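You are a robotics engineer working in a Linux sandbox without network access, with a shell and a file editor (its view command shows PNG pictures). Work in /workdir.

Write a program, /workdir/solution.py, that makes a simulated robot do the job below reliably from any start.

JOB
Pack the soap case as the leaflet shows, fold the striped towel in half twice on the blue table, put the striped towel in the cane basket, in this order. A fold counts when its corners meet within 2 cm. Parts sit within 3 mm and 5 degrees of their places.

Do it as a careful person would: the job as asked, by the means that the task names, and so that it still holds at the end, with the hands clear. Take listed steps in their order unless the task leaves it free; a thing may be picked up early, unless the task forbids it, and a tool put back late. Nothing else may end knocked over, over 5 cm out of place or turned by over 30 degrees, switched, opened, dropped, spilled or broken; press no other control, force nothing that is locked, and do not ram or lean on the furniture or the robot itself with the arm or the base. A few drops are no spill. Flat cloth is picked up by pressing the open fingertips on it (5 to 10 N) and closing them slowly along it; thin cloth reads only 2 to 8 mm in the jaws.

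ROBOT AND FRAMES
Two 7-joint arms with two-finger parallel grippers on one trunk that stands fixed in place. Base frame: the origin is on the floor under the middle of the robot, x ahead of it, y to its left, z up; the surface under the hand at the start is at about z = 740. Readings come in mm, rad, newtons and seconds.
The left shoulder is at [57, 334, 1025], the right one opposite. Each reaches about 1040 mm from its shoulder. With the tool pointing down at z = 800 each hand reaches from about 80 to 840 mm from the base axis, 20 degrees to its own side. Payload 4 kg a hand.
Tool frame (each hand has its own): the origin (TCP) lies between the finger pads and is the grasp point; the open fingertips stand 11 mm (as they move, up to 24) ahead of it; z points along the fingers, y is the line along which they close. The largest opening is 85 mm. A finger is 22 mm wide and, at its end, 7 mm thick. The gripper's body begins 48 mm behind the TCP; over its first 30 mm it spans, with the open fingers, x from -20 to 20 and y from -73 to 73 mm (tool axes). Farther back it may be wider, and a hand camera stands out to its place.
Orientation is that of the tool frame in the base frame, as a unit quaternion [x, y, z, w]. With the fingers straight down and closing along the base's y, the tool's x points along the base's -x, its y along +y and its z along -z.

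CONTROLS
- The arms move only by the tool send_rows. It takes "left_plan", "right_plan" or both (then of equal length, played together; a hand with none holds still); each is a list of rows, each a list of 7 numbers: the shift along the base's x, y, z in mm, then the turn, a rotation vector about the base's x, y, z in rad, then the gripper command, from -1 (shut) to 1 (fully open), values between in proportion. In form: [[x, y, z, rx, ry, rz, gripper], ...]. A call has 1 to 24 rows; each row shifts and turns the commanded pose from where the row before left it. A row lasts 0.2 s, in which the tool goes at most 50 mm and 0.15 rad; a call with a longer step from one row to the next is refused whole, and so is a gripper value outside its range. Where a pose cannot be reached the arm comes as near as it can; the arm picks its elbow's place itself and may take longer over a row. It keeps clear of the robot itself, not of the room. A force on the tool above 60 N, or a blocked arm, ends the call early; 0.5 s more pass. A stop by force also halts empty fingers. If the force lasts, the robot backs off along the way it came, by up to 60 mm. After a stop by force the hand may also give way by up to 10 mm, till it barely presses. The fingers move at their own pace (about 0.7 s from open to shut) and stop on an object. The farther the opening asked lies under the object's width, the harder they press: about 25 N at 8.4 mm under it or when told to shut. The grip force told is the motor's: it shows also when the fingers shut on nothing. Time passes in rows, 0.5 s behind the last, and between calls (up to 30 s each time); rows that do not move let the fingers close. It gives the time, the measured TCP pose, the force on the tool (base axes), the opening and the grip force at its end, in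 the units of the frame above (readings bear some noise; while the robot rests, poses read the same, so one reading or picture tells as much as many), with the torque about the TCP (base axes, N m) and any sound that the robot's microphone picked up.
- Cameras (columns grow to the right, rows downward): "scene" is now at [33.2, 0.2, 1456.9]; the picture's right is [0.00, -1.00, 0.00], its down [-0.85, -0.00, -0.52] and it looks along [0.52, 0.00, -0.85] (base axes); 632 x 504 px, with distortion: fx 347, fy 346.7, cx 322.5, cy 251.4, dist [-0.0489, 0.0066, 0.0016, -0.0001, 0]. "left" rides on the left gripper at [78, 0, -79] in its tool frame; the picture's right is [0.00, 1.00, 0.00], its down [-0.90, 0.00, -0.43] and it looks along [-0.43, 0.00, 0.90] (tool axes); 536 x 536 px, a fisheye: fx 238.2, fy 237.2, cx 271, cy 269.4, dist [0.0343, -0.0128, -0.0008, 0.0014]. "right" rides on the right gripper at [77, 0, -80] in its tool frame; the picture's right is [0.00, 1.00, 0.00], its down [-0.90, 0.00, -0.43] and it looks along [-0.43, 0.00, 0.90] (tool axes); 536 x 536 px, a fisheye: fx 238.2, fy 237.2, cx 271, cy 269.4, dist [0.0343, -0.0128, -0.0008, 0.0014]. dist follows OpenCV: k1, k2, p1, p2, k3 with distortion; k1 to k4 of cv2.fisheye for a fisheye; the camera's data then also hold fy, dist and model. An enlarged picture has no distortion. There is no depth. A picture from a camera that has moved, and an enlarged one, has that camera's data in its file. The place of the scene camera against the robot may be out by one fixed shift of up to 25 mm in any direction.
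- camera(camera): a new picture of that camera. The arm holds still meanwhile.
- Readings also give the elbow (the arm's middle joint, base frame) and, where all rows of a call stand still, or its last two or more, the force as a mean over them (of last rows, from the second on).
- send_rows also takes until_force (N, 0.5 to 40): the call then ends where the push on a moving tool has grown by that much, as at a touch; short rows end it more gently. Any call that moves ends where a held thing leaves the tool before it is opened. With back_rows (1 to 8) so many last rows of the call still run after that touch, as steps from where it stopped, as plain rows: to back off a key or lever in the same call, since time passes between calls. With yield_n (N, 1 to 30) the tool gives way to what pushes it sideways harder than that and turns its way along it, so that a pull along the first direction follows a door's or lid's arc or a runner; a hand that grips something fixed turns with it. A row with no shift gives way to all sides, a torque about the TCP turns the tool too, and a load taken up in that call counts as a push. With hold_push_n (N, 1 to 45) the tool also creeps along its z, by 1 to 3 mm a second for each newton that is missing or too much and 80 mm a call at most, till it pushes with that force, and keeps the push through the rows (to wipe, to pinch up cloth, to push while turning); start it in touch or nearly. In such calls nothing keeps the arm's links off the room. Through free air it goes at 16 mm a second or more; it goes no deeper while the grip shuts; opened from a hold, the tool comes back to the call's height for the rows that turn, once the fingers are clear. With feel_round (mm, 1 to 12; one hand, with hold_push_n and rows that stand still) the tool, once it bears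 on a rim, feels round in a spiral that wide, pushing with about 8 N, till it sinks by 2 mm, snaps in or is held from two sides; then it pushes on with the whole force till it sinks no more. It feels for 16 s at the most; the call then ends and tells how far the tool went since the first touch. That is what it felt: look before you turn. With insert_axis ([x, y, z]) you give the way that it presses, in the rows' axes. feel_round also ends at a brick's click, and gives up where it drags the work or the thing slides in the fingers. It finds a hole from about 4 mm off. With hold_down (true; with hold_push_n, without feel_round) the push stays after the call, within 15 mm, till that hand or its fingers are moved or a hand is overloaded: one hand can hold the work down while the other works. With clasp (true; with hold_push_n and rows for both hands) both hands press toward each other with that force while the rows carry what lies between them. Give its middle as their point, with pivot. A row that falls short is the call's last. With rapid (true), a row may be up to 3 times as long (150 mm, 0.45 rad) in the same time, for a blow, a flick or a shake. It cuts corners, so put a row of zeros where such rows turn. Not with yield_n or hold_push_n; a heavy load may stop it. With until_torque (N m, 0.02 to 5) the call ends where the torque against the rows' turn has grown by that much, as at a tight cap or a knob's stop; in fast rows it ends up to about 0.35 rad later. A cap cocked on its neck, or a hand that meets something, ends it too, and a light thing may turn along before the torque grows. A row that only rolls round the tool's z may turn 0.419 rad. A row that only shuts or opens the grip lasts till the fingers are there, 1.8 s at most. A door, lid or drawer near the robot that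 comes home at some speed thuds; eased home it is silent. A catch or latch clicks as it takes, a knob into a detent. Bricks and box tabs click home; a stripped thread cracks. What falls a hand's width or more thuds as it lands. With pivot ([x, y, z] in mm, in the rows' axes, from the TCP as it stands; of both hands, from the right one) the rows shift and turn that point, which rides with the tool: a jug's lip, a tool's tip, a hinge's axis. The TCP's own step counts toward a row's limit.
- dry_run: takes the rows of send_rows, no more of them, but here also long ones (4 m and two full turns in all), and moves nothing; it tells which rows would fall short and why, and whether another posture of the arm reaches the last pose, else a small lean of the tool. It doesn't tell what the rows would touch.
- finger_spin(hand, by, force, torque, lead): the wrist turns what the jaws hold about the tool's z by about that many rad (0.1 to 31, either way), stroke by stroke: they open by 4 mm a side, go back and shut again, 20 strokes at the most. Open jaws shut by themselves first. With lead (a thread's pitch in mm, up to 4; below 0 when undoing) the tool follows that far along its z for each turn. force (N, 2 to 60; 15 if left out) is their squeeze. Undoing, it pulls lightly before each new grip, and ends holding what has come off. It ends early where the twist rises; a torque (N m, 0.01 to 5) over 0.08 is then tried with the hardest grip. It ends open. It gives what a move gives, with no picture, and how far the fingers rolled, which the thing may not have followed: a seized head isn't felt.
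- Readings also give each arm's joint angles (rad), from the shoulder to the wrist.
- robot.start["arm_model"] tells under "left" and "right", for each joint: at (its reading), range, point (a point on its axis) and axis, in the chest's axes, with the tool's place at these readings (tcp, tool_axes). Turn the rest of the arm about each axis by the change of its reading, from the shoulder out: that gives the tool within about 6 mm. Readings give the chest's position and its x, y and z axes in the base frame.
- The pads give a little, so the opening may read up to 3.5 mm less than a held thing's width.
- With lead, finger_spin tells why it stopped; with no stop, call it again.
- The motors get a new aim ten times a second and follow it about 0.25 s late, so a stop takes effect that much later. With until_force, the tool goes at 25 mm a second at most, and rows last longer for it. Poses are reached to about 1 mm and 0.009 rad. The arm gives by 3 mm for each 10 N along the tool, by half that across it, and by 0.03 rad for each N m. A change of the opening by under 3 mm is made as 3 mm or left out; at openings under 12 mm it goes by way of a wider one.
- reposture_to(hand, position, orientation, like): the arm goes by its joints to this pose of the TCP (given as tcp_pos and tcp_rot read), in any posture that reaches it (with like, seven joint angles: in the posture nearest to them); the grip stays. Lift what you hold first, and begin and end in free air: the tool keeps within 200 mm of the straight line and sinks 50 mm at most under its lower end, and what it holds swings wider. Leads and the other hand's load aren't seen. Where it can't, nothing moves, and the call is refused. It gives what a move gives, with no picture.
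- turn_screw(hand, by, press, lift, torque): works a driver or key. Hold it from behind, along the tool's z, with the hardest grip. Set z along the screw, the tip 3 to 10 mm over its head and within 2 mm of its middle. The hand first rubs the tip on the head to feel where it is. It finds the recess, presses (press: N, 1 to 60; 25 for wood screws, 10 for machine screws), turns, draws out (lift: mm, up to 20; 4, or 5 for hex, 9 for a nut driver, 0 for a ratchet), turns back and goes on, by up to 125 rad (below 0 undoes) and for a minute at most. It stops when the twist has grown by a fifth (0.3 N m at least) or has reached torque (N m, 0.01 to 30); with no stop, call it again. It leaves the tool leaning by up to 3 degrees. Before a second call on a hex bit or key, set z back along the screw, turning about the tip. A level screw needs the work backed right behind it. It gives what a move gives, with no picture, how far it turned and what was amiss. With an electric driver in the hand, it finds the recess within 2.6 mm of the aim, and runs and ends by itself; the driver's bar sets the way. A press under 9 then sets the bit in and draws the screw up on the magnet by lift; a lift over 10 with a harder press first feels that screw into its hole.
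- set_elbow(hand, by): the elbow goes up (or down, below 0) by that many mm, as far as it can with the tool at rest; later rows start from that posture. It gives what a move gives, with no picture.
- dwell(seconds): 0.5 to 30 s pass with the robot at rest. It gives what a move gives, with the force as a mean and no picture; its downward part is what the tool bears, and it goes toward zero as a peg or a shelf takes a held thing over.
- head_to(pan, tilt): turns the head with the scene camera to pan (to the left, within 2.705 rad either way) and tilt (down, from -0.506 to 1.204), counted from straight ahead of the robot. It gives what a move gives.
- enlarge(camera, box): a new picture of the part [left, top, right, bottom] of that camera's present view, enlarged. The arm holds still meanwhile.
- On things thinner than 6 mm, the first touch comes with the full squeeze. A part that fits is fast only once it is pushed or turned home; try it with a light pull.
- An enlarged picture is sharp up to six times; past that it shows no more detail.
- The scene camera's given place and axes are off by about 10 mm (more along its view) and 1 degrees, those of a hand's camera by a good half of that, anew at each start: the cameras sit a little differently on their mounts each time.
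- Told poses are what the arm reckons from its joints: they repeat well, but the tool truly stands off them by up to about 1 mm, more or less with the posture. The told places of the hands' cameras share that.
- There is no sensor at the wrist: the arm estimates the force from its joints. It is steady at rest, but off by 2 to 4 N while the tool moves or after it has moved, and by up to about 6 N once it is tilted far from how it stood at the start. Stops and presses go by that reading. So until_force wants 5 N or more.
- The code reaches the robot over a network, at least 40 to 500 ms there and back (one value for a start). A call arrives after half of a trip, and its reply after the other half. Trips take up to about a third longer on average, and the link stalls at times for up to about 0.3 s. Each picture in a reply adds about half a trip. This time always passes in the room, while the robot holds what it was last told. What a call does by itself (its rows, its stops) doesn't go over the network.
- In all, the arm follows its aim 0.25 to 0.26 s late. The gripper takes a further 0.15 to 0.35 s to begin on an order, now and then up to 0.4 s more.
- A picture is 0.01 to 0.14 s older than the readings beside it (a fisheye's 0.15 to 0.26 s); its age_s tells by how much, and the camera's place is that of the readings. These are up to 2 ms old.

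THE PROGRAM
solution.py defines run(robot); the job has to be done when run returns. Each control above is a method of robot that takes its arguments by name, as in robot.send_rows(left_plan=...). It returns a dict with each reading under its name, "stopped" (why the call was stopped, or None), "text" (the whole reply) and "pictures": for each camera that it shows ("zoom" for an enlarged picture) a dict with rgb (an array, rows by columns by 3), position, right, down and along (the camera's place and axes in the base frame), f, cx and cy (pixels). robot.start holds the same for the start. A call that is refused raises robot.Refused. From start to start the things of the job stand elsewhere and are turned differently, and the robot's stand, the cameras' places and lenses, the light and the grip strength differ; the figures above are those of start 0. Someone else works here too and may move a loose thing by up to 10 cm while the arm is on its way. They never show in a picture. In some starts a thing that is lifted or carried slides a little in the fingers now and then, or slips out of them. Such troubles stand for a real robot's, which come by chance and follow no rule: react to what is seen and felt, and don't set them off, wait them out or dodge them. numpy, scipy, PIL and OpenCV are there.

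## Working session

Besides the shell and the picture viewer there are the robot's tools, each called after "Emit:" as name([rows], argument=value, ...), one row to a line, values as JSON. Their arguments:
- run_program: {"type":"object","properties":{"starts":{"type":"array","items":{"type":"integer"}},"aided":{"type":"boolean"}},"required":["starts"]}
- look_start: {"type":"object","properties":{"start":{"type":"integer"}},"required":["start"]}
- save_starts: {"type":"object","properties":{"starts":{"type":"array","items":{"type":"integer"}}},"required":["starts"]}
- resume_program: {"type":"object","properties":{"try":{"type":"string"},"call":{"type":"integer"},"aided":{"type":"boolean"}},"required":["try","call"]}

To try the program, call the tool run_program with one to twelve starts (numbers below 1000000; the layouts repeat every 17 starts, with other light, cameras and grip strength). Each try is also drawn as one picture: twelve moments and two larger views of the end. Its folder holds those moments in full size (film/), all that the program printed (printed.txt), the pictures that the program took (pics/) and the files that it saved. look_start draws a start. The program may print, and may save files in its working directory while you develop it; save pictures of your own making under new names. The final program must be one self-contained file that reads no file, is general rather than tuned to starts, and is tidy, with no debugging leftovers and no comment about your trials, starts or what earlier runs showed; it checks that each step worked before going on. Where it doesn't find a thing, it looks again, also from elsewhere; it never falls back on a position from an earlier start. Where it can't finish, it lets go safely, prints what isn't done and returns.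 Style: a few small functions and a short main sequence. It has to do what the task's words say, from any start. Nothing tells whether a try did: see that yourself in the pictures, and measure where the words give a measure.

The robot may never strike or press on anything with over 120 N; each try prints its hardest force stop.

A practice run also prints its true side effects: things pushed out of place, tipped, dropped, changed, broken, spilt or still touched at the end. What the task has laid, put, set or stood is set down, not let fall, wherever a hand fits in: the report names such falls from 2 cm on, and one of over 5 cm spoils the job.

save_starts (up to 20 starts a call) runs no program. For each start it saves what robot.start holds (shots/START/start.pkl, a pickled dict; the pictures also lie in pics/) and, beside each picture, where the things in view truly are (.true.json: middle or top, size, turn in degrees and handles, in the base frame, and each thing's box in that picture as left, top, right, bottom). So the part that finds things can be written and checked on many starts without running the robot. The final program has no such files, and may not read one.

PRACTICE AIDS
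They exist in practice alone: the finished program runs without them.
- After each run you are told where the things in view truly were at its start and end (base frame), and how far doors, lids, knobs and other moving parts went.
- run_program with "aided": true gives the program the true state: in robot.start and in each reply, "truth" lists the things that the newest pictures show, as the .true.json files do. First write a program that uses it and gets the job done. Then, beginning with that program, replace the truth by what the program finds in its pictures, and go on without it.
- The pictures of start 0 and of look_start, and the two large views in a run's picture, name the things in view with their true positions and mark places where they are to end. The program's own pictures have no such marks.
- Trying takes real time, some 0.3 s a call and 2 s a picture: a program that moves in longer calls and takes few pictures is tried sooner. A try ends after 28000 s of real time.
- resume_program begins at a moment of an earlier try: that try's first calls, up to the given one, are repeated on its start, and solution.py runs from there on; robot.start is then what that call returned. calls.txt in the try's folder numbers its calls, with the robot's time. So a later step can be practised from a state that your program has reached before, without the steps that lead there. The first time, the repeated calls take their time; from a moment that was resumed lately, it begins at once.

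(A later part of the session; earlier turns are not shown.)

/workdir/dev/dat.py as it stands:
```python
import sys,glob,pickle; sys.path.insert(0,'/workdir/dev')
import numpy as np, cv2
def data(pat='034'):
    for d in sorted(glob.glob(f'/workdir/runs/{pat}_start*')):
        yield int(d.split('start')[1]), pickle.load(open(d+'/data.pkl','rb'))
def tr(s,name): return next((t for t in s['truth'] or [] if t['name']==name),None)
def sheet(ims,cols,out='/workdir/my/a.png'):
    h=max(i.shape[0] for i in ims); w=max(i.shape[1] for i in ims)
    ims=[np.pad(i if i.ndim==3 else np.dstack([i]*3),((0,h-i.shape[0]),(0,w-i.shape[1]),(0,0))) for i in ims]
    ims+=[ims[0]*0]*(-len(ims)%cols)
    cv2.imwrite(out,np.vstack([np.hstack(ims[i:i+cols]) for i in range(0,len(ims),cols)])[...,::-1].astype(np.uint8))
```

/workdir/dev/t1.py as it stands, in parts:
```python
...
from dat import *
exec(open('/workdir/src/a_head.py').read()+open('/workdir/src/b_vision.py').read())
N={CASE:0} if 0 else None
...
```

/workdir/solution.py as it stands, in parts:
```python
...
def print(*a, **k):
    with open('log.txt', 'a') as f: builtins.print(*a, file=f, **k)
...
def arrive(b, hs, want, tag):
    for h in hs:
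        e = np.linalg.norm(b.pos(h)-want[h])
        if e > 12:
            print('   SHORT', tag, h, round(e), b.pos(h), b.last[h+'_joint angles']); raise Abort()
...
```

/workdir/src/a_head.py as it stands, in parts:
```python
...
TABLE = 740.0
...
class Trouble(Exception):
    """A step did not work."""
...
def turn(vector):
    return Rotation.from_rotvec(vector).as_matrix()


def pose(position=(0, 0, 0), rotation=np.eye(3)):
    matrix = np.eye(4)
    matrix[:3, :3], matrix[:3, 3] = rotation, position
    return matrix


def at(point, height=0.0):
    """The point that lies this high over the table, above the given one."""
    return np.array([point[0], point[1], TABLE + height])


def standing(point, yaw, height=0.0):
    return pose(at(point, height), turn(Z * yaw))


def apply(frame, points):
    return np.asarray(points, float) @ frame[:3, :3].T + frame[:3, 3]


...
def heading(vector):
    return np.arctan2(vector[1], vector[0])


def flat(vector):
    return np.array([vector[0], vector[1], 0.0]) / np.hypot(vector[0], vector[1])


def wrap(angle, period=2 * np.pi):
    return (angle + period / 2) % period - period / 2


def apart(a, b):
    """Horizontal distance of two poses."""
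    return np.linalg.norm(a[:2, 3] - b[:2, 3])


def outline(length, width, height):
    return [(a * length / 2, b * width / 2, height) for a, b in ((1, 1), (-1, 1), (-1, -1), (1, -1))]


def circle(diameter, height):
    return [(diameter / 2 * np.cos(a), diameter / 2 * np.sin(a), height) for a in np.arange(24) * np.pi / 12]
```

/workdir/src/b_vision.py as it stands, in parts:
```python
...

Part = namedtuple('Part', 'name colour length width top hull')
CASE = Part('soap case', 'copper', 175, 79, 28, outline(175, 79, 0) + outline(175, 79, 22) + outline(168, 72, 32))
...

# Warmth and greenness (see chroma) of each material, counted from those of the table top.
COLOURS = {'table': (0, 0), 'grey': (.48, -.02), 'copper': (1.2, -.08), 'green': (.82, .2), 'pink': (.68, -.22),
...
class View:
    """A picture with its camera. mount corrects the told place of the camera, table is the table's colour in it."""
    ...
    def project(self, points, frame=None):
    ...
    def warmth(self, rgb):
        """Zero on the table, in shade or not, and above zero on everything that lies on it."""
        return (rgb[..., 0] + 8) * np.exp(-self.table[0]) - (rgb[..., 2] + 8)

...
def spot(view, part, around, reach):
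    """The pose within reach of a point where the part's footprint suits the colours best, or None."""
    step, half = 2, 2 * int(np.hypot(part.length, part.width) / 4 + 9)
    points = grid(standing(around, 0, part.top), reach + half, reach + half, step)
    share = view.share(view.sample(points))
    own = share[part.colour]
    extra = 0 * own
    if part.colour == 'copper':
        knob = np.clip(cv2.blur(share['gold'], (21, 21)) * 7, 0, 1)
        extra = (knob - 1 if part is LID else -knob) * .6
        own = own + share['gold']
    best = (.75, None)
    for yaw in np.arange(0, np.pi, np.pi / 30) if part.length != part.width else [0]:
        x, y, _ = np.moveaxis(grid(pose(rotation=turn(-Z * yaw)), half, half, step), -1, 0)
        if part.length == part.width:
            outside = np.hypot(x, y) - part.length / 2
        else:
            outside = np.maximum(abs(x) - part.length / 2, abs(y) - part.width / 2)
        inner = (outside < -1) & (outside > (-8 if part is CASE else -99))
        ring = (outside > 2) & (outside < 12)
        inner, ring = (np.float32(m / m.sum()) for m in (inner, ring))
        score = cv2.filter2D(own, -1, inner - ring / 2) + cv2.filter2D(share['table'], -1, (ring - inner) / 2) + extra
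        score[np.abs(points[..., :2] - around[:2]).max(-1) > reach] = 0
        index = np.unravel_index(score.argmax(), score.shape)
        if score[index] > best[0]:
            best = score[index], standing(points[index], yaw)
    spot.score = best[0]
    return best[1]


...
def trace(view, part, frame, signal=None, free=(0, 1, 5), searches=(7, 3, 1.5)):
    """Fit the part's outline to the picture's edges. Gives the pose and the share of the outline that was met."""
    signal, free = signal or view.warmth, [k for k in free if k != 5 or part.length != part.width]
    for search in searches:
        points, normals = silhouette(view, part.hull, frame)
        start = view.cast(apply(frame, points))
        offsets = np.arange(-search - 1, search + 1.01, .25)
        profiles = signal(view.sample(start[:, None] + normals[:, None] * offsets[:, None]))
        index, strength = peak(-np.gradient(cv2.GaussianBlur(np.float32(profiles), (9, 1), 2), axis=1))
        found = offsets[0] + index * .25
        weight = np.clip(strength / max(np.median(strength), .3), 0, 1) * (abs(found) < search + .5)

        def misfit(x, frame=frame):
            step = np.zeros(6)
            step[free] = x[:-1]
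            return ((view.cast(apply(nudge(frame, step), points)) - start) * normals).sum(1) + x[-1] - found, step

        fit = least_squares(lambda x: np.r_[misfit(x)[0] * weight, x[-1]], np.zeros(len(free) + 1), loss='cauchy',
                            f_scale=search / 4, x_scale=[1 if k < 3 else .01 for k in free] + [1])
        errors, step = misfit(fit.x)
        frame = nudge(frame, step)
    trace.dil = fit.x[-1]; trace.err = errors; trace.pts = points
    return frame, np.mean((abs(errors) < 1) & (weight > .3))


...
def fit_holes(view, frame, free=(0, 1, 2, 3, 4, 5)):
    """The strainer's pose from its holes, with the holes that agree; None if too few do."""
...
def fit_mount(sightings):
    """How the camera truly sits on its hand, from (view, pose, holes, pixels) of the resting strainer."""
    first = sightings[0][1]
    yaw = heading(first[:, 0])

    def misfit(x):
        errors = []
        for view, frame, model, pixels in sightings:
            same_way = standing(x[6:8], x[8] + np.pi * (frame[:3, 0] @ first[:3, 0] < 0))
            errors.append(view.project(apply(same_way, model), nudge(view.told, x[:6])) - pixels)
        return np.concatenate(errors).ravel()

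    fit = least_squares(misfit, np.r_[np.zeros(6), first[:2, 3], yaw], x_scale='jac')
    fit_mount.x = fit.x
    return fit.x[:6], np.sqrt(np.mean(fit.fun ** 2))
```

View /workdir/my/a.png

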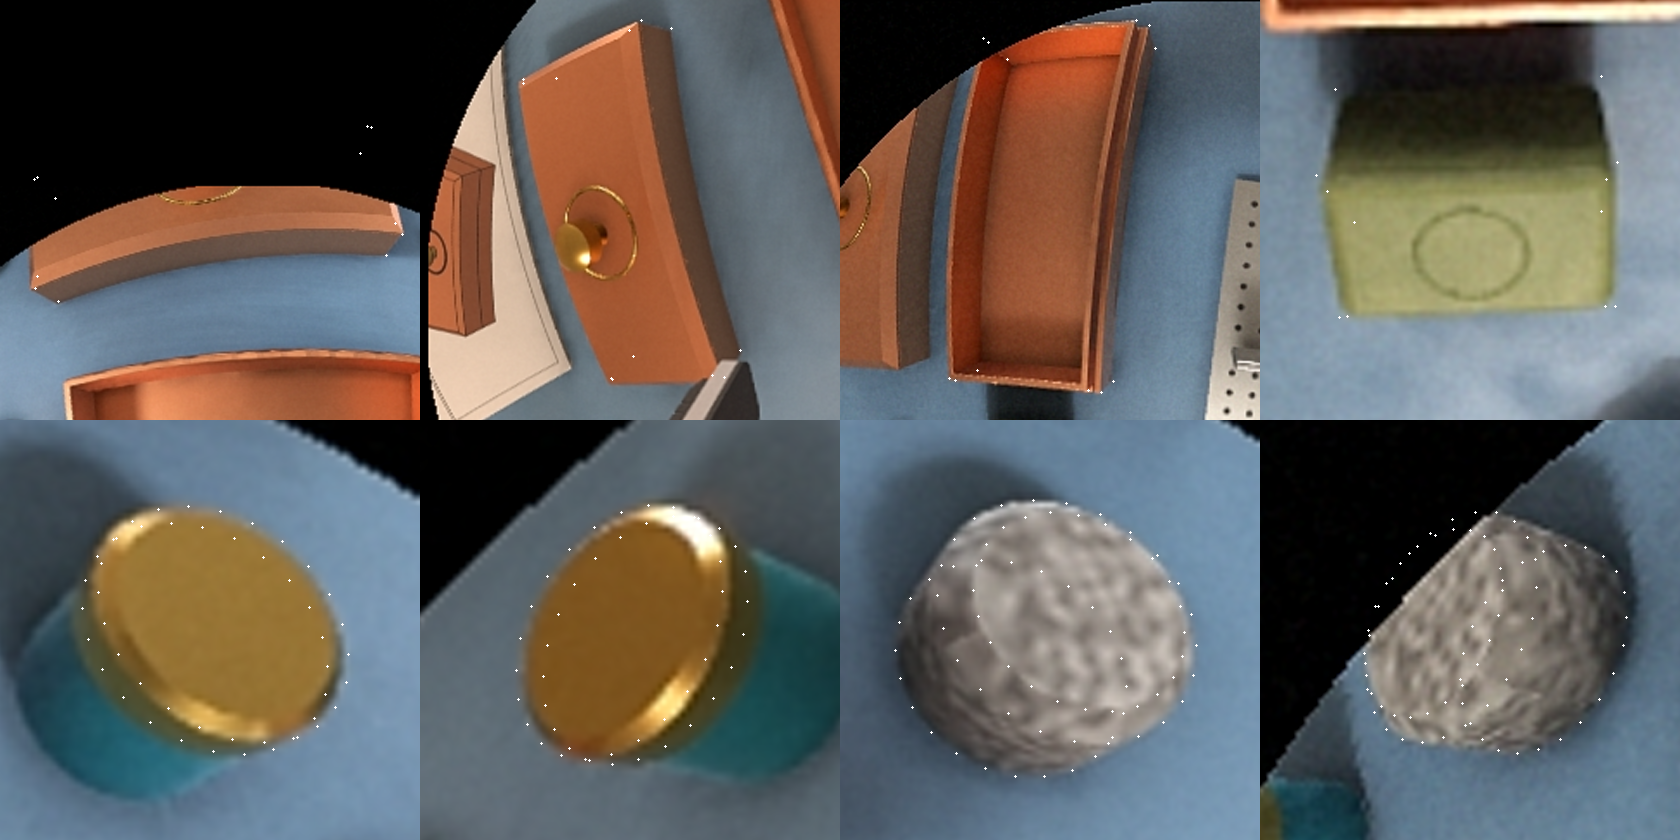

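```bash
cd /workdir; python3 - <<'E'
s=open('src/b_vision.py').read()
a=s.index("Part = namedtuple"); b=s.index("HOLES = ")
s=s[:a]+'''# A part's frame lies in the middle of its underside, with x along its length. top is the height at which its footprint
# shows, span its width between the jaws and tips how high above its underside the fingers end.
Part = namedtuple('Part', 'name colour length width top span tips hull')
SOAP = outline(33, 52, 2) + outline(33, 52, 31.5) + outline(28, 47, 34)
CASE = Part('soap case', 'copper', 175, 79, 28, 0, 0, outline(175, 79, 0) + outline(175, 79, 20) + outline(168, 72, 32))
LID = Part('lid', 'copper', 175, 79, 30, 79, 8, outline(175, 79, 0) + outline(175, 79, 29) + outline(163, 67, 34))
STRAINER = Part('strainer', 'grey', 161, 65, 6, 4, 14, outline(161, 65, 6))
LAUREL = Part('laurel soap', 'green', 33, 52, 28, 52, 23.5, SOAP)
ROSE = Part('rose soap', 'pink', 33, 52, 28, 52, 23.5, SOAP)
PUMICE = Part('pumice stone', 'grey', 40, 40, 26, 40, 16, circle(31, 0) + circle(40, 5) + circle(40, 28) + circle(30, 34))
HENNA = Part('henna pot', 'gold', 30, 30, 33, 30, 17, circle(29, 0) + circle(30, 27) + circle(30, 33) + circle(27, 35))
'''+s[b:]
s=s.replace('''        return (rgb[..., 0] + 8) * np.exp(-self.table[0]) - (rgb[..., 2] + 8)''','''        return abs((rgb[..., 0] + 8) * np.exp(-self.table[0]) - (rgb[..., 2] + 8))''')
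s=s.replace("    spot.score = best[0]\n","    spot.score = best[0]  # dev\n").replace("trace.pts = points\n","trace.pts = points  # dev\n").replace("    fit_mount.x = fit.x\n","    fit_mount.x = fit.x  # dev\n")
s=s.replace("# Warmth and greenness","""# The leaflet: each part, in order, with its place in the case.
LEAFLET = ((STRAINER, (0, 0, 4)), (LAUREL, (-61.5, 0, 10)), (ROSE, (-22, 0, 10)), (PUMICE, (25, 0, 10)),
           (HENNA, (63.3, 0, 10)), (LID, (0, 0, 21)))
RIM = 32

# Warmth and greenness""")
open('src/b_vision.py','w').write(s)
E
cat > src/c_motion.py <<'E'
# ---------------------------------------------------------------- moving

LEFT, RIGHT = HANDS = ('left', 'right')
SIDE = {LEFT: 1, RIGHT: -1}
CAMERA = np.array([78.0, 0, -79])
EASY_JOINTS = [-.36, .37, -.6, 1.62, .22, 1.21, 1.29]
CLEAR = 75  # nothing that lies on the table reaches this high


def down(yaw):
    """Fingers straight down. At yaw 0 the hand's camera is on the robot's side of the hand."""
    return turn(Z * yaw) @ np.diag([-1.0, 1, -1])


def lean(direction, angle):
    """The turn that makes downward fingers point a little along a horizontal direction."""
    return turn(np.cross(direction, Z) * angle)


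def tips_ahead(opening):
    return np.sqrt(57.15 ** 2 - (opening / 2 - 4.9) ** 2) - 32


def hand_yaw(hand, frame):
    """The yaw as in down(), counted through the range that this wrist can roll."""
    return SIDE[hand] * ((SIDE[hand] * heading(-frame[:3, 0]) + .3) % (2 * np.pi) - .3)


def raised(frame, height):
    return pose(Z * height) @ frame


def in_reach(hand, frame):
    """The same place, with the fingers leaning outward as far as the arm needs to get there."""
    shoulder, point = np.array([57, 334 * SIDE[hand], 1025]), frame[:3, 3]
    for angle in np.arange(0, .8, .01):
        rotation = lean(flat(point - shoulder), angle) @ frame[:3, :3]
        if np.linalg.norm(point - 310 * rotation[:, 2] - shoulder) < 719:
            break
    return pose(point, rotation)


class Rig:
    """The robot with its latest readings."""

    def __init__(self, robot):
        self.robot, self.state = robot, robot.start
        self.asked = {hand: 85.0 for hand in HANDS}
        self.mount = {name: np.zeros(6) for name in (LEFT, RIGHT, 'scene')}
        self.table = {}

    def tool(self, hand):
        return pose(self.state[hand + '_tcp_pos'], Rotation.from_quat(self.state[hand + '_tcp_rot']).as_matrix())

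    def opening(self, hand):
        return self.state[hand + '_opening']

    def look(self, camera=LEFT):
        picture = self.robot.camera(camera=camera)['pictures'][camera]
        view = View(picture, self.mount[camera], self.table.get(camera))
        self.table[camera] = view.table
        keep(self, camera, picture)  # dev
        return view

    def closer(self, view, points):
        """An enlarged picture of these points of the left hand's present view."""
        pixels = view.project(points)
        middle, half = (pixels.min(0) + pixels.max(0)) / 2, np.ptp(pixels, axis=0).max() / 2 + 8
        box = np.clip(np.r_[middle - half, middle + half], 0, len(view.rgb) - 1)
        picture = self.robot.enlarge(camera=LEFT, box=[int(x) for x in box])['pictures']['zoom']
        keep(self, 'zoom', picture)  # dev
        return View(picture, self.mount[LEFT], view.table)

    def row(self, hand, shift=(0, 0, 0), spin=(0, 0, 0)):
        return [float(x) for x in (*shift, *spin, np.clip(self.asked[hand] / 42.5 - 1, -1, 1))]

    def play(self, plans, **options):
        """Send the rows of one or both hands. Gives the reason if they were stopped."""
        for first in range(0, len(next(iter(plans.values()))), 24):
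            rows = {hand + '_plan': plan[first:first + 24] for hand, plan in plans.items()}
            self.state = self.robot.send_rows(**rows, **options)
            if self.state['stopped']:
                log('    stop', self.state['stopped'][:70])  # dev
                return self.state['stopped']
        return None

    def plan(self, paths, step, settle):
        """Rows that take each hand through its list of poses, all hands in time with each other."""
        plans = {hand: [] for hand in paths}
        now = {hand: self.tool(hand) for hand in paths}
        for goals in zip(*paths.values()):
            legs = {}
            for hand, goal in zip(paths, goals):
                roll = hand_yaw(hand, goal) - hand_yaw(hand, now[hand])
                tilt = Rotation.from_matrix(goal[:3, :3] @ (turn(Z * roll) @ now[hand][:3, :3]).T).as_rotvec()
                legs[hand] = goal[:3, 3] - now[hand][:3, 3], roll, tilt
                now[hand] = goal
            count = int(max(1 + max(np.linalg.norm(shift) / step, np.hypot(roll, np.linalg.norm(tilt)) / .14)
                            for shift, roll, tilt in legs.values()))
            for hand, (shift, roll, tilt) in legs.items():
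                turns = [turn(turn(Z * roll * (s - 1)) @ tilt * s) @ turn(Z * roll * s) for s in np.linspace(0, 1, count + 1)]
                plans[hand] += [self.row(hand, shift / count, Rotation.from_matrix(b @ a.T).as_rotvec())
                                for a, b in zip(turns, turns[1:])]
        return {hand: rows + [self.row(hand)] * settle for hand, rows in plans.items()}

    def move(self, paths, step=45, settle=1):
        """Follow the paths through free air and make sure that the hands arrive."""
        stop = self.play(self.plan(paths, step, settle))
        if stop and 'left the tool' in stop:
            stop = self.play(self.plan({hand: path[-1:] for hand, path in paths.items()}, step, settle))
        for hand, path in paths.items():
            if stop or np.linalg.norm(self.tool(hand)[:3, 3] - path[-1][:3, 3]) > 10:
                raise Trouble(f'the {hand} hand did not get to its place')

    def go(self, hand, *path, **options):
        self.move({hand: [in_reach(hand, frame) for frame in path]}, **options)

    def feel(self, hand, goal, step=5, force=7):
        """Go slowly toward a pose till something is touched. Gives the height that was still missing."""
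        self.play(self.plan({hand: [goal]}, step, 0), until_force=force)
        return self.tool(hand)[2, 3] - goal[2, 3]

    def jaws(self, opening, *hands, rows=3):
        self.asked.update({hand: opening for hand in hands})
        self.play({hand: [self.row(hand)] * rows for hand in hands})

    def rise(self, hand, height=CLEAR + 30, step=30):
        """Go straight up till the tool point is this high above the table."""
        tool = self.tool(hand)
        if tool[2, 3] < TABLE + height - 1:
            self.go(hand, raised(tool, TABLE + height - tool[2, 3]), step=step, settle=0)

    def ready(self, hand, point):
        """Bring an arm, by its joints, into the posture that leaves its wrist the widest roll."""
        self.state = self.robot.reposture_to(
            hand=hand, position=list(point), like=EASY_JOINTS,
            orientation=Rotation.from_matrix(down(SIDE[hand] * np.pi / 2)).as_quat().tolist())


def camera_over(point, height, yaw):
    """The tool pose that puts the hand's camera this high above a point of the table."""
    return pose(at(point, height) - down(yaw) @ CAMERA, down(yaw))


E
cat > src/d_case.py <<'E'
# ---------------------------------------------------------------- the soap case

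PARTS_AREA = np.array([600.0, 330, TABLE])
SURVEY_POINTS = ((580, 270), (560, 430), (500, 120), (680, 330))


def measure(view, part, around, reach):
    """The pose of a part that stands within reach of a point, or None."""
    frame = spot(view, part, around, reach)
    if frame is None:
        return None
    frame, met = trace(view, part, frame)
    if part is STRAINER:
        holes = fit_holes(view, frame, free=(0, 1, 5))
        frame = holes[0] if holes else frame
    return frame if met > .5 else None


def survey(rig, known, needed):
    """Look over the parts from high up, from one place after another till the needed one shows."""
    rig.rise(LEFT)
    for point in SURVEY_POINTS:
        rig.go(LEFT, camera_over(point, 390, np.pi / 2), settle=2)
        view = rig.look()
        seen = {part.name: spot(view, part, PARTS_AREA, 320) for part in (CASE, *(part for part, _ in LEAFLET))}
        known.update({name: frame for name, frame in seen.items() if frame is not None})
        if seen[needed.name] is not None:
            return
    raise Trouble(f'the {needed.name} is not to be seen')


def locate(rig, known, part, vantage):
    """Measure a part from the tool pose that vantage gives for it, following it if it is no longer where it was."""
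    for _ in range(6):
        if part.name not in known:
            survey(rig, known, part)
        before = known.pop(part.name)
        rig.go(LEFT, vantage(before), settle=2)
        view = rig.look()
        frame = measure(view, part, before[:3, 3], 30)
        if frame is None:
            frame = measure(view, part, before[:3, 3], 130)
        if frame is not None:
            known[part.name] = frame
            if apart(frame, before) < 20 and abs(wrap(heading(frame[:, 0]) - heading(before[:, 0]), np.pi)) < .25:
                return frame, view
    raise Trouble(f'the {part.name} could not be measured')


def calibrate(rig, known):
    """Find how the left camera sits on its hand by looking at the strainer's holes from three sides."""
    for _ in range(4):
        sightings = []
        for yaw, shift, height in ((1.6, (40, -30, 0), 200), (4.4, (0, 0, 0), 175), (3.0, (-10, 50, 0), 220)):
            frame, view = locate(rig, known, STRAINER, lambda f: camera_over(f[:3, 3] + shift, height, yaw))
            holes = fit_holes(view, frame)
            sightings += [(view, *holes)] if holes else []
        if len(sightings) == 3:
            mount, error = fit_mount(sightings)
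            log('mount', mount.round(3), error)  # dev
            if error < .45:
                rig.mount[LEFT] = mount
                known.clear()
                return
    raise Trouble("the hand's camera could not be calibrated")


def room_for_fingers(known, part, yaw):
    """The least gap between the open fingers round a part and the other parts."""
    centre = known[part.name][:3, 3]
    tips = [centre + turn(Z * yaw) @ (x, side * (part.span / 2 + 14), 0) for x in (-11, 11) for side in (1, -1)]
    gaps = [25]
    for other in (CASE, *(p for p, _ in LEAFLET)):
        if other is not part and other.name in known:
            local = abs(apply(np.linalg.inv(known[other.name]), tips))
            gaps.append(np.maximum(local[:, 0] - other.length / 2, local[:, 1] - other.width / 2).min())
    return min(gaps)


def grasp_pose(known, part, frame):
    """Where the tool takes a part. Far out it leans, which keeps the camera off the leaflet."""
    if part.length == part.width:
        yaws = np.arange(.4, 3, .2)
    else:
        across = heading(frame[:, 0]) + np.pi / 2 * (part is STRAINER)
        yaws = [yaw for yaw in across % np.pi + np.array([0, np.pi]) if .2 < yaw < 5.6]
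    far = frame[0, 3] > 680
    liked = np.pi if part is STRAINER else 1.0 if far else 1.8
    yaw = min(yaws, key=lambda a: abs(a - liked) - room_for_fingers({**known, part.name: frame}, part, a) / 5)
    pitch = .25 * (far and np.cos(yaw) < -.6 and part is not LID)
    rotation = in_reach(LEFT, pose(at(frame[:3, 3], 45), lean(down(yaw)[:, 0], pitch) @ down(yaw)))[:3, :3]
    tips = at(frame[:3, 3], part.tips + 11 * abs(rotation[2, 0]))
    return pose(tips - rotation[:, 2] * tips_ahead(part.span), rotation)


def pick(rig, known, part):
    """Take a part and lift it. Gives its pose in the tool's frame."""
    rig.asked[LEFT] = min(85, max(part.span + 13, 30))
    frame, _ = locate(rig, known, part, lambda f: raised(grasp_pose(known, part, f), CLEAR + 5 - part.tips))
    grasp = grasp_pose(known, part, frame)
    note(rig, 'pick', part, frame)  # dev
    rig.go(LEFT, raised(grasp, 50 - part.tips), step=25, settle=0)
    if rig.feel(LEFT, grasp) > 3:
        raise Trouble(f'the fingers met something on the way to the {part.name}')
    rig.jaws(0, LEFT, rows=4)
    tool = rig.tool(LEFT)
    log('   grip', rig.opening(LEFT), rig.state['left_grip_force'], (tool - grasp)[:3, 3].round(1))  # dev
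    if not holds(rig, part):
        raise Trouble(f'the {part.name} is not in the jaws')
    rig.look()  # dev
    held = squared(np.linalg.inv(tool) @ frame, part)
    rig.go(LEFT, raised(tool, 15), step=10, settle=0)
    rig.go(LEFT, raised(tool, CLEAR), step=30, settle=0)
    return held


def holds(rig, part):
    return max(part.span - 5, .7) < rig.opening(LEFT) < part.span + 3


def squared(held, part):
    """The pose in the hand once the jaws have centred the part and squared it to their pads."""
    up = held[:3, 2] * (1, 0, 1) / np.hypot(held[0, 2], held[2, 2])
    between = held[:3, 0 if part is STRAINER else 1]
    between = Y * (np.sign(between[1]) or 1)
    axes = (between, np.cross(up, between), up) if part is STRAINER else (np.cross(between, up), between, up)
    return pose(held[:3, 3] * (1, 0, 1), np.array(axes).T)


def seen_in_hand(rig, view, part, held):
    """The part's pose in the hand as the picture shows it, for it may have slid."""
    tool = rig.tool(LEFT)
    if not holds(rig, part):
        raise Trouble(f'the {part.name} has slipped out')
    if part is STRAINER:
        fit = fit_holes(view, tool @ held)
        seen, met = (fit[0], len(fit[1]) / 40) if fit else (tool @ held, 0)
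    else:
        seen, met = trace(view, part, tool @ held, free=(0, 2, 4))
    d = np.linalg.inv(tool @ held) @ seen  # dev
    log('   in hand', d[:3, 3].round(1), np.degrees(Rotation.from_matrix(d[:3, :3]).as_rotvec()).round(1), round(met, 2))  # dev
    return np.linalg.inv(tool) @ seen if part is STRAINER and met > .4 else held


def case_axes(frame):
    """The case's frame with x toward the robot's right, as on the leaflet."""
    return frame if frame[1, 0] < 0 else frame @ pose(rotation=turn(Z * np.pi))


def place_pose(case, place, part, held):
    """The tool pose that puts the held part in its place; of the two ways round, the one that suits the wrist."""
    ways = [case @ pose(place, turn(Z * half)) @ np.linalg.inv(held) for half in (0, np.pi)]
    return min(ways, key=lambda tool: abs(hand_yaw(LEFT, tool) - 2.4))


def place(rig, known, part, where, held):
    """Carry the held part to the case and set it in its place."""
    def vantage(case):
        tool = place_pose(case, (0, 0, 0), part, held)
        if part is LID:
            return pose(-flat(tool[:3, 0]) * 50 + flat(tool[:3, 1]) * 125 * -np.sign(tool[0, 1]) + Z * 80) @ tool
        return pose(at(case[:3, 3] + flat(tool[:3, 0]) * -15, 210) - tool[:3, :3] @ CAMERA, tool[:3, :3])

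    before = known[CASE.name]
    case, view = locate(rig, known, CASE, vantage)
    note(rig, 'case', CASE, case, before)  # dev
    if part is LID and apart(case, before) < 1.5:
        case = known[CASE.name] = before
    if part is STRAINER:
        case = known[CASE.name] = trace(rig.closer(view, apply(case, CASE.hull)), CASE, case, searches=(1.5, 1))[0]
        note(rig, 'zoom', CASE, case, before)  # dev
    held = seen_in_hand(rig, view, part, held)
    case = case_axes(case)
    goal = place_pose(case, where, part, held)
    depth = RIM - where[2]
    rig.go(LEFT, raised(goal, CLEAR - where[2]), raised(goal, depth + (22 if part is LID else 18)), step=30, settle=0)
    for dx, dy in ((0, 0), (.8, 0), (-.8, 0), (0, .8), (0, -.8), (.8, .8), (-.8, -.8), (.8, -.8), (-.8, .8)):
        aim = pose(case[:3, :3] @ (dx, dy, 0)) @ goal
        rig.go(LEFT, raised(aim, depth + 4), step=10)
        e0 = (rig.tool(LEFT) - aim)[:2, 3]  # dev
        if (dx, dy) == (0, 0): rig.look()  # dev
        missing = rig.feel(LEFT, raised(aim, -1), step=2.5)
        log('   down', dx, dy, 'missing %.1f' % missing, e0.round(1), (rig.tool(LEFT) - aim)[:2, 3].round(1), rig.state['left_contact_force'], rig.state['left_torque'])  # dev
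        if missing < 6:
            break
    else:
        raise Trouble(f'the {part.name} does not go in')
    if part in (STRAINER, LID):
        missing = rig.feel(LEFT, raised(aim, -10), step=1.5, force=12)
        log('   press', 'missing %.1f' % (missing - 10), rig.state['left_contact_force'], sound(rig))  # dev
        rig.go(LEFT, raised(rig.tool(LEFT), 2.5), step=5)
    rig.jaws(min(85, max(part.span + 8, 20)), LEFT)
    rig.rise(LEFT, CLEAR + 50)
    known.pop(part.name)


def pack_case(rig):
    known = {}
    calibrate(rig, known)
    survey(rig, known, CASE)
    for part, where in LEAFLET:
        place(rig, known, part, where, pick(rig, known, part))
        if part is not LID:
            before = known[CASE.name]  # dev
            case, view = locate(rig, known, CASE, lambda f: camera_over(f[:3, 3], 190, hand_yaw(LEFT, rig.tool(LEFT))))
            note(rig, 'after', CASE, case, before)  # dev
        else:  # dev
            rig.go(LEFT, camera_over(known[CASE.name][:3, 3] - X * 60, 190, np.pi / 2), settle=2); rig.look()  # dev
        report(rig, part)  # dev


E
cat > dev/devtools.py <<'E'
# ---- dev tools
import os, pickle, traceback
START = int(os.getcwd().split('start')[-1].split('_')[0]) if '_start' in os.getcwd() else 0
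KEPT = []; TRUE = {}
NAMES = {'soap case': 'copper soap case', 'lid': 'copper case lid', 'strainer': 'soap strainer'}
def log(*a):
    with open('log.txt', 'a') as f: print(*a, file=f)
def keep(rig, camera, picture):
    import inspect
    KEPT.append(dict(tag='/'.join(f.function for f in inspect.stack()[2:5]), cam=camera, pic=picture, tool={h: rig.tool(h) for h in HANDS}, mount=rig.mount[LEFT], table=dict(rig.table), time=rig.state['time'], opening=rig.opening(LEFT), truth=dict(TRUE), notes=[]))
def sound(rig):
    return [l for l in rig.state['text'].split('\n') if 'sound' in l.lower() or 'click' in l.lower() or 'thud' in l.lower()]
def note(rig, tag, part, frame, before=None):
    KEPT[-1]['notes'].append((tag, part.name, frame))
    t = TRUE.get(NAMES.get(part.name, part.name)); s = ''
    if t: s += ' true%s' % (frame[:2, 3] - t['centre'][:2]).round(1)
    if before is not None: s += ' moved%s %.2f' % ((frame - before)[:2, 3].round(1), np.degrees(wrap(heading(frame[:, 0]) - heading(before[:, 0]), np.pi)))
    log('%.0f' % rig.state['time'], tag, part.name, s)
def report(rig, part):
    c, t = TRUE.get('copper soap case'), TRUE.get(NAMES.get(part.name, part.name))
    if c and t:
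        log('   =>', part.name, (turn(-Z * np.radians(c['yaw'])) @ (np.array(t['centre']) - c['centre'])).round(1), 'foot', t['foot_top_z'], 'yaw', (t['yaw'] - c['yaw'] + 90) % 180 - 90, 'tilt', t['tilt'])
class Spy:
    def __init__(self, robot): self.r = robot; self.start = robot.start; self.Refused = robot.Refused
    def __getattr__(self, name):
        def call(**kw):
            r = getattr(self.r, name)(**kw)
            if name in ('camera', 'enlarge'): TRUE.update({t['name']: t for t in r.get('truth') or []})
            return r
        return call
def dev_run(robot, main):
    TRUE.update({t['name']: t for t in robot.start.get('truth') or []})
    try: main(Spy(robot))
    except Exception: log(traceback.format_exc()[-500:])
    pickle.dump(KEPT, open('data.pkl', 'wb'))
E
cat > dev/m1.py <<'E'
def main(robot):
    rig = Rig(robot)
    rig.ready(RIGHT, (420, -380, 1040)); rig.ready(LEFT, (520, 340, 1040))
    pack_case(rig); log('done', rig.state['time'])
def run(robot): dev_run(robot, main)
E
cat src/a_head.py src/b_vision.py src/c_motion.py src/d_case.py dev/devtools.py dev/m1.py > solution.py; python3 -c "
exec(open('solution.py').read())
import pickle
class R: start=pickle.load(open('shots/0/start.pkl','rb'))
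rig=Rig(R); g=pose([500,200,900],lean(X,.3)@down(4.5)); P=rig.plan({LEFT:[g]},45,1)[LEFT]
T=rig.tool(LEFT)
for r in P: T=pose(T[:3,3]+r[:3],turn(r[3:6])@T[:3,:3])
print(len(P),abs(T-g).max(),max(np.linalg.norm(r[3:6]) for r in P),tips_ahead(85),tips_ahead(0))
f=standing([600,300],.3); g=grasp_pose({},STRAINER,f); print(g.round(2),squared(np.linalg.inv(g)@f,STRAINER).round(2))
"
```

```text
34 8.526512829121202e-13 0.1366172217703356 11.039081077550897 24.939551280283197
[[ 3.0000e-01 -9.6000e-01  0.0000e+00  6.0000e+02]
 [-9.6000e-01 -3.0000e-01  0.0000e+00  3.0000e+02]
 [ 0.0000e+00  0.0000e+00 -1.0000e+00  7.7908e+02]
 [ 0.0000e+00  0.0000e+00  0.0000e+00  1.0000e+00]] [[-0.   -1.    0.    0.  ]
 [-1.    0.    0.   -0.  ]
 [-0.    0.   -1.   39.08]
 [ 0.    0.    0.    1.  ]]
```

Emit:
run_program(starts=[697,698,701,709], aided=true)

```text
start 697: the program ran to its end; ended at 191 s after 125 calls; force stops 0; side effects: none; picture: runs/035_start697/film.png
truly, at the start (base frame, mm): copper soap case middle [551.0, 253.0, 756.0], turned -86.0 degrees; soap strainer middle [434.0, 226.0, 761.0], turned -87.0 degrees; laurel soap middle [609.0, 496.0, 757.0], turned 88.0 degrees; rose soap middle [688.0, 474.0, 757.0], turned 161.0 degrees; pumice stone middle [716.0, 380.0, 757.0], turned -65.0 degrees; henna pot middle [366.0, 207.0, 757.0], turned 81.0 degrees; copper case lid middle [733.0, 247.0, 769.0], turned -90.0 degrees; striped towel middle [547.0, -65.0, 741.0], its own corners [[410.0, 145.0, 748.0], [401.0, -255.0, 741.0], [678.0, -270.0, 741.0], [686.0, 131.0, 741.0]], 100% lying open; blue table top [700.0, -20.0, 740.0], turned -90.0 degrees; hamam basket top [604.0, -418.0, 745.0], turned -89.0 degrees
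truly, at the end (base frame, mm): copper soap case middle [551.0, 253.0, 756.0], turned -86.0 degrees; soap strainer middle [551.0, 253.0, 765.0], turned -86.0 degrees; copper case lid middle [551.0, 253.0, 791.0], turned -86.0 degrees; striped towel middle [547.0, -65.0, 741.0], its own corners [[409.0, 146.0, 741.0], [401.0, -255.0, 741.0], [678.0, -270.0, 741.0], [686.0, 131.0, 741.0]], 100% lying open; blue table top [700.0, -20.0, 740.0], turned -90.0 degrees; hamam basket top [604.0, -418.0, 745.0], turned -89.0 degrees; cane basket middle [604.0, -418.0, 760.0], turned -89.0 degrees; leaflet middle [904.0, 198.0, 873.0], turned -87.0 degrees

start 698: the program ran to its end; ended at 179 s after 109 calls; force stops 0; side effects: none; picture: runs/035_start698/film.png
truly, at the start (base frame, mm): copper soap case middle [564.0, 273.0, 756.0], turned -94.0 degrees; soap strainer middle [435.0, 306.0, 761.0], turned -103.0 degrees; laurel soap middle [773.0, 286.0, 757.0], turned 14.0 degrees; rose soap middle [566.0, 430.0, 757.0], turned -101.0 degrees; pumice stone middle [734.0, 440.0, 757.0], turned 49.0 degrees; henna pot middle [675.0, 502.0, 757.0], turned -1.0 degrees; copper case lid middle [678.0, 273.0, 769.0], turned -85.0 degrees; striped towel middle [596.0, -67.0, 741.0], its own corners [[427.0, 121.0, 741.0], [480.0, -276.0, 741.0], [756.0, -250.0, 741.0], [703.0, 147.0, 741.0]], 100% lying open; blue table top [700.0, -20.0, 740.0], turned -90.0 degrees; hamam basket top [542.0, -417.0, 745.0], turned -85.0 degrees
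truly, at the end (base frame, mm): copper soap case middle [564.0, 273.0, 756.0], turned -94.0 degrees; soap strainer middle [563.0, 273.0, 765.0], turned -94.0 degrees; laurel soap middle [568.0, 333.0, 767.0], turned 86.0 degrees; rose soap middle [566.0, 294.0, 767.0], turned -94.0 degrees; pumice stone middle [562.0, 247.0, 767.0], turned 90.0 degrees; henna pot middle [675.0, 502.0, 757.0], turned -1.0 degrees; copper case lid middle [678.0, 273.0, 769.0], turned -85.0 degrees; striped towel middle [596.0, -67.0, 741.0], its own corners [[427.0, 121.0, 741.0], [480.0, -276.0, 741.0], [756.0, -250.0, 741.0], [703.0, 147.0, 741.0]], 100% lying open; blue table top [700.0, -20.0, 740.0], turned -90.0 degrees; hamam basket top [542.0, -417.0, 745.0], turned -85.0 degrees; leaflet middle [914.0, 295.0, 873.0], turned -92.0 degrees; cane basket middle [542.0, -417.0, 760.0], turned -85.0 degrees

start 701: the program ran to its end; ended at 225 s after 137 calls; force stops 0; side effects: kildan lid is still touched; picture: runs/035_start701/film.png
truly, at the start (base frame, mm): copper soap case middle [604.0, 452.0, 756.0], turned -171.0 degrees; soap strainer middle [535.0, 155.0, 761.0], turned 7.0 degrees; laurel soap middle [531.0, 298.0, 757.0], turned -133.0 degrees; rose soap middle [756.0, 441.0, 757.0], turned 122.0 degrees; pumice stone middle [808.0, 344.0, 757.0], turned -121.0 degrees; henna pot middle [732.0, 341.0, 757.0], turned 23.0 degrees; copper case lid middle [719.0, 194.0, 769.0], turned 88.0 degrees; striped towel middle [620.0, -111.0, 741.0], its own corners [[466.0, 90.0, 741.0], [488.0, -311.0, 741.0], [765.0, -306.0, 741.0], [743.0, 95.0, 741.0]], 100% lying open; blue table top [750.0, -70.0, 740.0], turned -90.0 degrees; hamam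 basket top [683.0, -460.0, 745.0], turned -87.0 degrees
truly, at the end (base frame, mm): copper soap case middle [604.0, 451.0, 756.0], turned -171.0 degrees; soap strainer middle [604.0, 451.0, 765.0], turned 9.0 degrees; laurel soap middle [665.0, 461.0, 767.0], turned 9.0 degrees; rose soap middle [628.0, 455.0, 767.0], turned -171.0 degrees; pumice stone middle [581.0, 447.0, 767.0], turned 11.0 degrees; henna pot middle [543.0, 442.0, 767.0], turned 155.0 degrees; copper case lid middle [562.0, 159.0, 848.0], turned 179.0 degrees; striped towel middle [620.0, -111.0, 741.0], its own corners [[466.0, 90.0, 741.0], [488.0, -311.0, 741.0], [765.0, -306.0, 741.0], [743.0, 95.0, 741.0]], 100% lying open; blue table top [750.0, -70.0, 740.0], turned -90.0 degrees; hamam basket top [683.0, -460.0, 745.0], turned -87.0 degrees; cane basket middle [683.0, -460.0, 760.0], turned -87.0 degrees; leaflet middle [976.0, 232.0, 873.0], turned -89.0 degrees

start 709: the program ran to its end; ended at 217 s after 130 calls; force stops 0; side effects: kildan lid is still touched; picture: runs/035_start709/film.png
truly, at the start (base frame, mm): copper soap case middle [561.0, 268.0, 756.0], turned -88.0 degrees; soap strainer middle [438.0, 326.0, 761.0], turned -87.0 degrees; laurel soap middle [561.0, 397.0, 757.0], turned -87.0 degrees; rose soap middle [515.0, 510.0, 757.0], turned -37.0 degrees; pumice stone middle [653.0, 439.0, 757.0], turned -3.0 degrees; henna pot middle [718.0, 461.0, 757.0], turned -87.0 degrees; copper case lid middle [671.0, 265.0, 769.0], turned -89.0 degrees; striped towel middle [604.0, -62.0, 741.0], its own corners [[438.0, 128.0, 741.0], [485.0, -270.0, 741.0], [761.0, -247.0, 741.0], [714.0, 151.0, 741.0]], 100% lying open; blue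 table top [700.0, -20.0, 740.0], turned -90.0 degrees; hamam basket top [653.0, -432.0, 745.0], turned -103.0 degrees; cane basket middle [653.0, -432.0, 760.0], turned -103.0 degrees
truly, at the end (base frame, mm): copper soap case middle [561.0, 268.0, 756.0], turned -88.0 degrees; soap strainer middle [561.0, 267.0, 765.0], turned -87.0 degrees; laurel soap middle [559.0, 327.0, 767.0], turned -88.0 degrees; rose soap middle [560.0, 290.0, 767.0], turned -88.0 degrees; pumice stone middle [562.0, 243.0, 767.0], turned -72.0 degrees; henna pot middle [564.0, 204.0, 767.0], turned -53.0 degrees; copper case lid middle [323.0, 351.0, 850.0], turned -90.0 degrees; striped towel middle [604.0, -62.0, 741.0], its own corners [[438.0, 128.0, 741.0], [485.0, -270.0, 741.0], [761.0, -247.0, 741.0], [714.0, 151.0, 741.0]], 100% lying open; blue table top [700.0, -20.0, 740.0], turned -90.0 degrees; hamam basket top [653.0, -432.0, 745.0], turned -103.0 degrees; cane basket middle [653.0, -432.0, 760.0], turned -103.0 degrees
```

```bash
cd /workdir; cat runs/035_start697/log.txt; for s in 698 701 709; do echo == $s; grep -E "down|=>|press|Trouble|Error|line |mount" runs/035_start$s/log.txt | cut -c1-130; done
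```

```text
mount [-3.635e+00  3.655e+00 -8.337e+00 -9.000e-03  0.000e+00  3.000e-03] 0.08666227538374542
40 pick strainer  true[0.3 0.9]
   grip 3.9 40.0 [0.3 0.  0. ]
50 case soap case  true[-0.   0.2] moved[-1.  -0.8] -2.11
50 zoom soap case  true[-0.1  0.1] moved[-1.1 -0.9] -2.08
   in hand [-0.4  0.   0.6] [ 0.2 -0.1  0.1] 1.57
   down 0 0 missing 1.6 [-1.1 -0.4] [ 0.3 -0.4] [-0.8, 0.5, 3.7] [-0.08, -0.01, 0.0]
    stop stopped in row 7 (left hand): the force on the tool changed by as much
   press missing 0.6 [-1.3, 0.4, 2.9] []
65 after soap case  true[0.1 0.2] moved[0.3 0.1] 0.07
   => strainer [0. 0. 9.] foot [744.0, 786.0] yaw 0.0 tilt 0
69 pick laurel soap  true[-0.1 -0.1]
   grip 52.0 43.2 [ 0.   0.1 -0.2]
79 case soap case  true[0.1 0.7] moved[-0.1  0.5] -0.17
   in hand [-1.5  0.   0.6] [-0.   6.8  0. ] 0.94
    stop stopped in row 11 (left hand): the force on the tool changed by as muc
   down 0 0 missing 3.4 [0.5 0.3] [0.7 0.2] [-1.3, 0.9, 2.4] [-0.3, 0.03, 0.07]
90 after soap case  true[0.1 0.7] moved[ 0.1 -0. ] -0.01
   => laurel soap [-62.1   1.3  11. ] foot [750.0, 784.0] yaw 0.0 tilt 0
93 pick rose soap  true[0.  0.5]
   grip 52.0 43.7 [-0.4  0.1  0.2]
104 case soap case  true[0.1 0.3] moved[-0.  -0.4] -0.00
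   in hand [-1.   0.   1.8] [-0.   5.4 -0. ] 0.72
   down 0 0 missing 1.0 [-0.9  0.8] [ 0.4 -0.5] [-0.1, -1.5, 2.1] [0.3, 0.03, 0.17]
115 after soap case  true[0.1 0.3] moved[ 0. -0.] -0.05
   => rose soap [-22.    0.5  11. ] foot [750.0, 784.0] yaw 0.0 tilt 0
117 pick pumice stone  true[-0.1  1.3]
   grip 39.3 43.7 [-0.4 -0.9  0.8]
128 case soap case  true[0.3 0.2] moved[ 0.2 -0. ] 0.02
   in hand [-4.2 -0.   5.2] [-0.   3.6 -0. ] 0.83
   down 0 0 missing 0.8 [ 0.2 -0.1] [0.2 0. ] [-1.2, 0.2, 2.2] [-0.18, -0.07, -0.04]
139 after soap case  true[-0.1  0.4] moved[-0.4  0.2] 0.04
   => pumice stone [25.1  0.3 11. ] foot [750.0, 784.0] yaw 35.0 tilt 0
142 pick henna pot  true[0.3 1.7]
   grip 29.6 43.7 [0.  0.  0.3]
152 case soap case  true[-0.   0.1] moved[ 0.1 -0.3] 0.03
   in hand [-0.7  0.  -2.5] [ 0.  -6.5 -0. ] 0.93
   down 0 0 missing 0.3 [-0.1  0.5] [-0.2  0.4] [-1.6, -0.6, 3.9] [0.04, -0.16, 0.19]
164 after soap case  true[0.1 0.2] moved[0.2 0.1] -0.06
   => henna pot [64.2  0.5 11. ] foot [750.0, 785.0] yaw -22.0 tilt 0
166 pick lid  true[0.2 1.2]
   grip 79.3 43.1 [ 0.   0.1 -0.2]
178 case soap case  true[0.9 0.5] moved[0.8 0.3] -0.12
   in hand [-4.9 -0.   4.6] [ 0.   0.5 -0. ] 0.54
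   down 0 0 missing 2.0 [-0.9 -0.7] [ 0.3 -0.1] [-1.3, -1.7, 5.6] [-0.45, 0.32, -0.15]
    stop stopped in row 5 (left hand): the force on the tool changed by as much
   press missing 0.9 [-0.8, -1.0, 1.8] []
   => lid [ 0.  0. 35.] foot [762.0, 821.0] yaw 0.0 tilt 0
done 191.1
== 698
mount [-6.311e+00  6.980e+00 -3.093e+00 -3.000e-03 -3.000e-03 -1.000e-03] 0.12634863615718533
   down 0 0 missing 2.0 [-0.7  0.2] [-0.4  0.1] [0.7, 0.6, 4.8] [-0.19, 0.28, 0.2]
   press missing 1.0 [0.7, 0.2, 1.4] []
   => strainer [ 0.1 -1.   9. ] foot [744.0, 786.0] yaw 0.0 tilt 0
   down 0 0 missing 1.0 [-0.7  0.8] [ 0.8 -0.4] [1.1, 0.2, 0.6] [-0.11, 0.32, 0.2]
   => laurel soap [-60.1  -0.2  11. ] foot [750.0, 784.0] yaw 0.0 tilt 0
   down 0 0 missing 0.8 [-0.6  0.2] [0.6 0.2] [-0.9, 0.7, 3.1] [-0.31, 0.02, 0.01]
   => rose soap [-21.1   0.5  11. ] foot [750.0, 784.0] yaw 0.0 tilt 0
   down 0 0 missing 0.7 [-0.2  0.8] [ 0.3 -0.3] [-0.8, 0.9, 2.2] [-0.4, 0.03, 0.38]
   => pumice stone [26.1 -0.2 11. ] foot [750.0, 784.0] yaw 4.0 tilt 0
  File "solution.py", line 543, in pick
  File "solution.py", line 491, in locate
    raise Trouble(f'the {part.name} could not be measured')
<run_path>.Trouble: the henna pot could not be measured
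== 701
mount [-2.069e+00  3.930e+00  8.104e+00  1.100e-02 -1.000e-03  1.100e-02] 0.1322512495177667
   down 0 0 missing 1.2 [-0.3  0.5] [0.4 0.2] [-2.2, 0.2, 3.1] [-0.38, -0.17, 0.29]
   press missing 0.2 [-1.3, 0.0, 0.3] []
   => strainer [0. 0. 9.] foot [744.0, 786.0] yaw 0.0 tilt 0
   down 0 0 missing 0.7 [-0.5 -0.3] [-0.5  0.2] [-0.3, 0.0, 1.2] [-0.08, -0.11, 0.15]
   => laurel soap [-61.8  -0.3  11. ] foot [750.0, 784.0] yaw 0.0 tilt 0
   down 0 0 missing 1.1 [-0.9 -0.6] [0.8 0.7] [-1.1, -0.4, 2.7] [-0.12, -0.03, 0.23]
   => rose soap [-24.3  -0.2  11. ] foot [750.0, 784.0] yaw 0.0 tilt 0
   down 0 0 missing 2.2 [-0.6  0.1] [ 0.3 -0.1] [-1.7, 0.1, 3.4] [-0.07, -0.29, 0.16]
   => pumice stone [23.3  0.4 11. ] foot [750.0, 784.0] yaw 2.0 tilt 0
   down 0 0 missing 0.9 [-0.1 -0.2] [0.4 0.4] [0.0, -1.3, 1.3] [0.09, -0.06, 0.25]
   => henna pot [61.7 -0.7 11. ] foot [750.0, 785.0] yaw -34.0 tilt 0
  File "solution.py", line 646, in pack_case
  File "solution.py", line 609, in place
  File "solution.py", line 491, in locate
    raise Trouble(f'the {part.name} could not be measured')
<run_path>.Trouble: the soap case could not be measured
== 709
mount [ 6.883e+00 -1.558e+00 -3.000e-01 -5.000e-03  8.000e-03 -1.500e-02] 0.090345730305573
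   down 0 0 missing 1.8 [-0.6 -0.5] [-0.2 -0.4] [-0.7, 0.4, 3.7] [0.03, 0.13, 0.15]
   press missing 0.8 [-0.4, 0.6, 2.1] []
   => strainer [ 1. -0.  9.] foot [744.0, 786.0] yaw 1.0 tilt 0
   down 0 0 missing 0.8 [0.  0.6] [ 0.9 -1.2] [-0.5, -1.2, 0.2] [0.19, 0.07, 0.02]
   => laurel soap [-59.    0.1  11. ] foot [750.0, 784.0] yaw 0.0 tilt 0
   down 0 0 missing 1.0 [-0.3  0.2] [-0.   0.9] [-1.4, -1.4, 4.3] [0.22, 0.21, 0.05]
   => rose soap [-22.   -0.2  11. ] foot [750.0, 784.0] yaw 0.0 tilt 0
   down 0 0 missing 1.0 [-0.4  0.2] [0.  0.1] [-1.0, -0.8, 1.7] [0.02, 0.0, 0.12]
   => pumice stone [25.   0.1 11. ] foot [750.0, 784.0] yaw 16.0 tilt 0
   down 0 0 missing 0.8 [0.2 0.3] [0.5 0.1] [0.5, -0.6, 2.9] [0.23, 0.27, 0.12]
   => henna pot [64.1  0.8 11. ] foot [750.0, 785.0] yaw 35.0 tilt 0
  File "solution.py", line 646, in pack_case
  File "solution.py", line 609, in place
  File "solution.py", line 491, in locate
    raise Trouble(f'the {part.name} could not be measured')
<run_path>.Trouble: the soap case could not be measured
```

```bash
cd /workdir
cd dev; python3 - <<'E'
from dat import *
D=dict(data('035'))
for n in (698,709): print(n,[(i,s['tag'].split('/')[0][:4]+s['tag'].split('/')[1][:5]) for i,s in enumerate(D[n])][-16:])
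a=D[697]; idx=[i for i,s in enumerate(a) if s['tag'].startswith('locate/place')]
ims=[a[i]['pic']['rgb'] for i in idx]
k=[i for i,s in enumerate(D[709]) if s['tag'].startswith('locate/place')][5]
j=[i for i,s in enumerate(D[698]) if s['tag'].startswith('locate/pick')][4]
ims+=[D[709][k]['pic']['rgb'],D[698][j]['pic']['rgb']]
sheet([cv2.resize(i,None,fx=.8,fy=.8,interpolation=cv2.INTER_AREA) for i in ims],4)
E
```

```text
698 [(21, 'locapick'), (22, 'pickpack_'), (23, 'locaplace'), (24, 'placpack_'), (25, 'locapack_'), (26, 'locapick'), (27, 'survlocat'), (28, 'locapick'), (29, 'survlocat'), (30, 'locapick'), (31, 'survlocat'), (32, 'locapick'), (33, 'survlocat'), (34, 'locapick'), (35, 'survlocat'), (36, 'locapick')]
709 [(25, 'placpack_'), (26, 'locapack_'), (27, 'locapick'), (28, 'pickpack_'), (29, 'locaplace'), (30, 'placpack_'), (31, 'locapack_'), (32, 'locapick'), (33, 'pickpack_'), (34, 'locaplace'), (35, 'locaplace'), (36, 'locaplace'), (37, 'locaplace'), (38, 'locaplace'), (39, 'survlocat'), (40, 'locaplace')]
```

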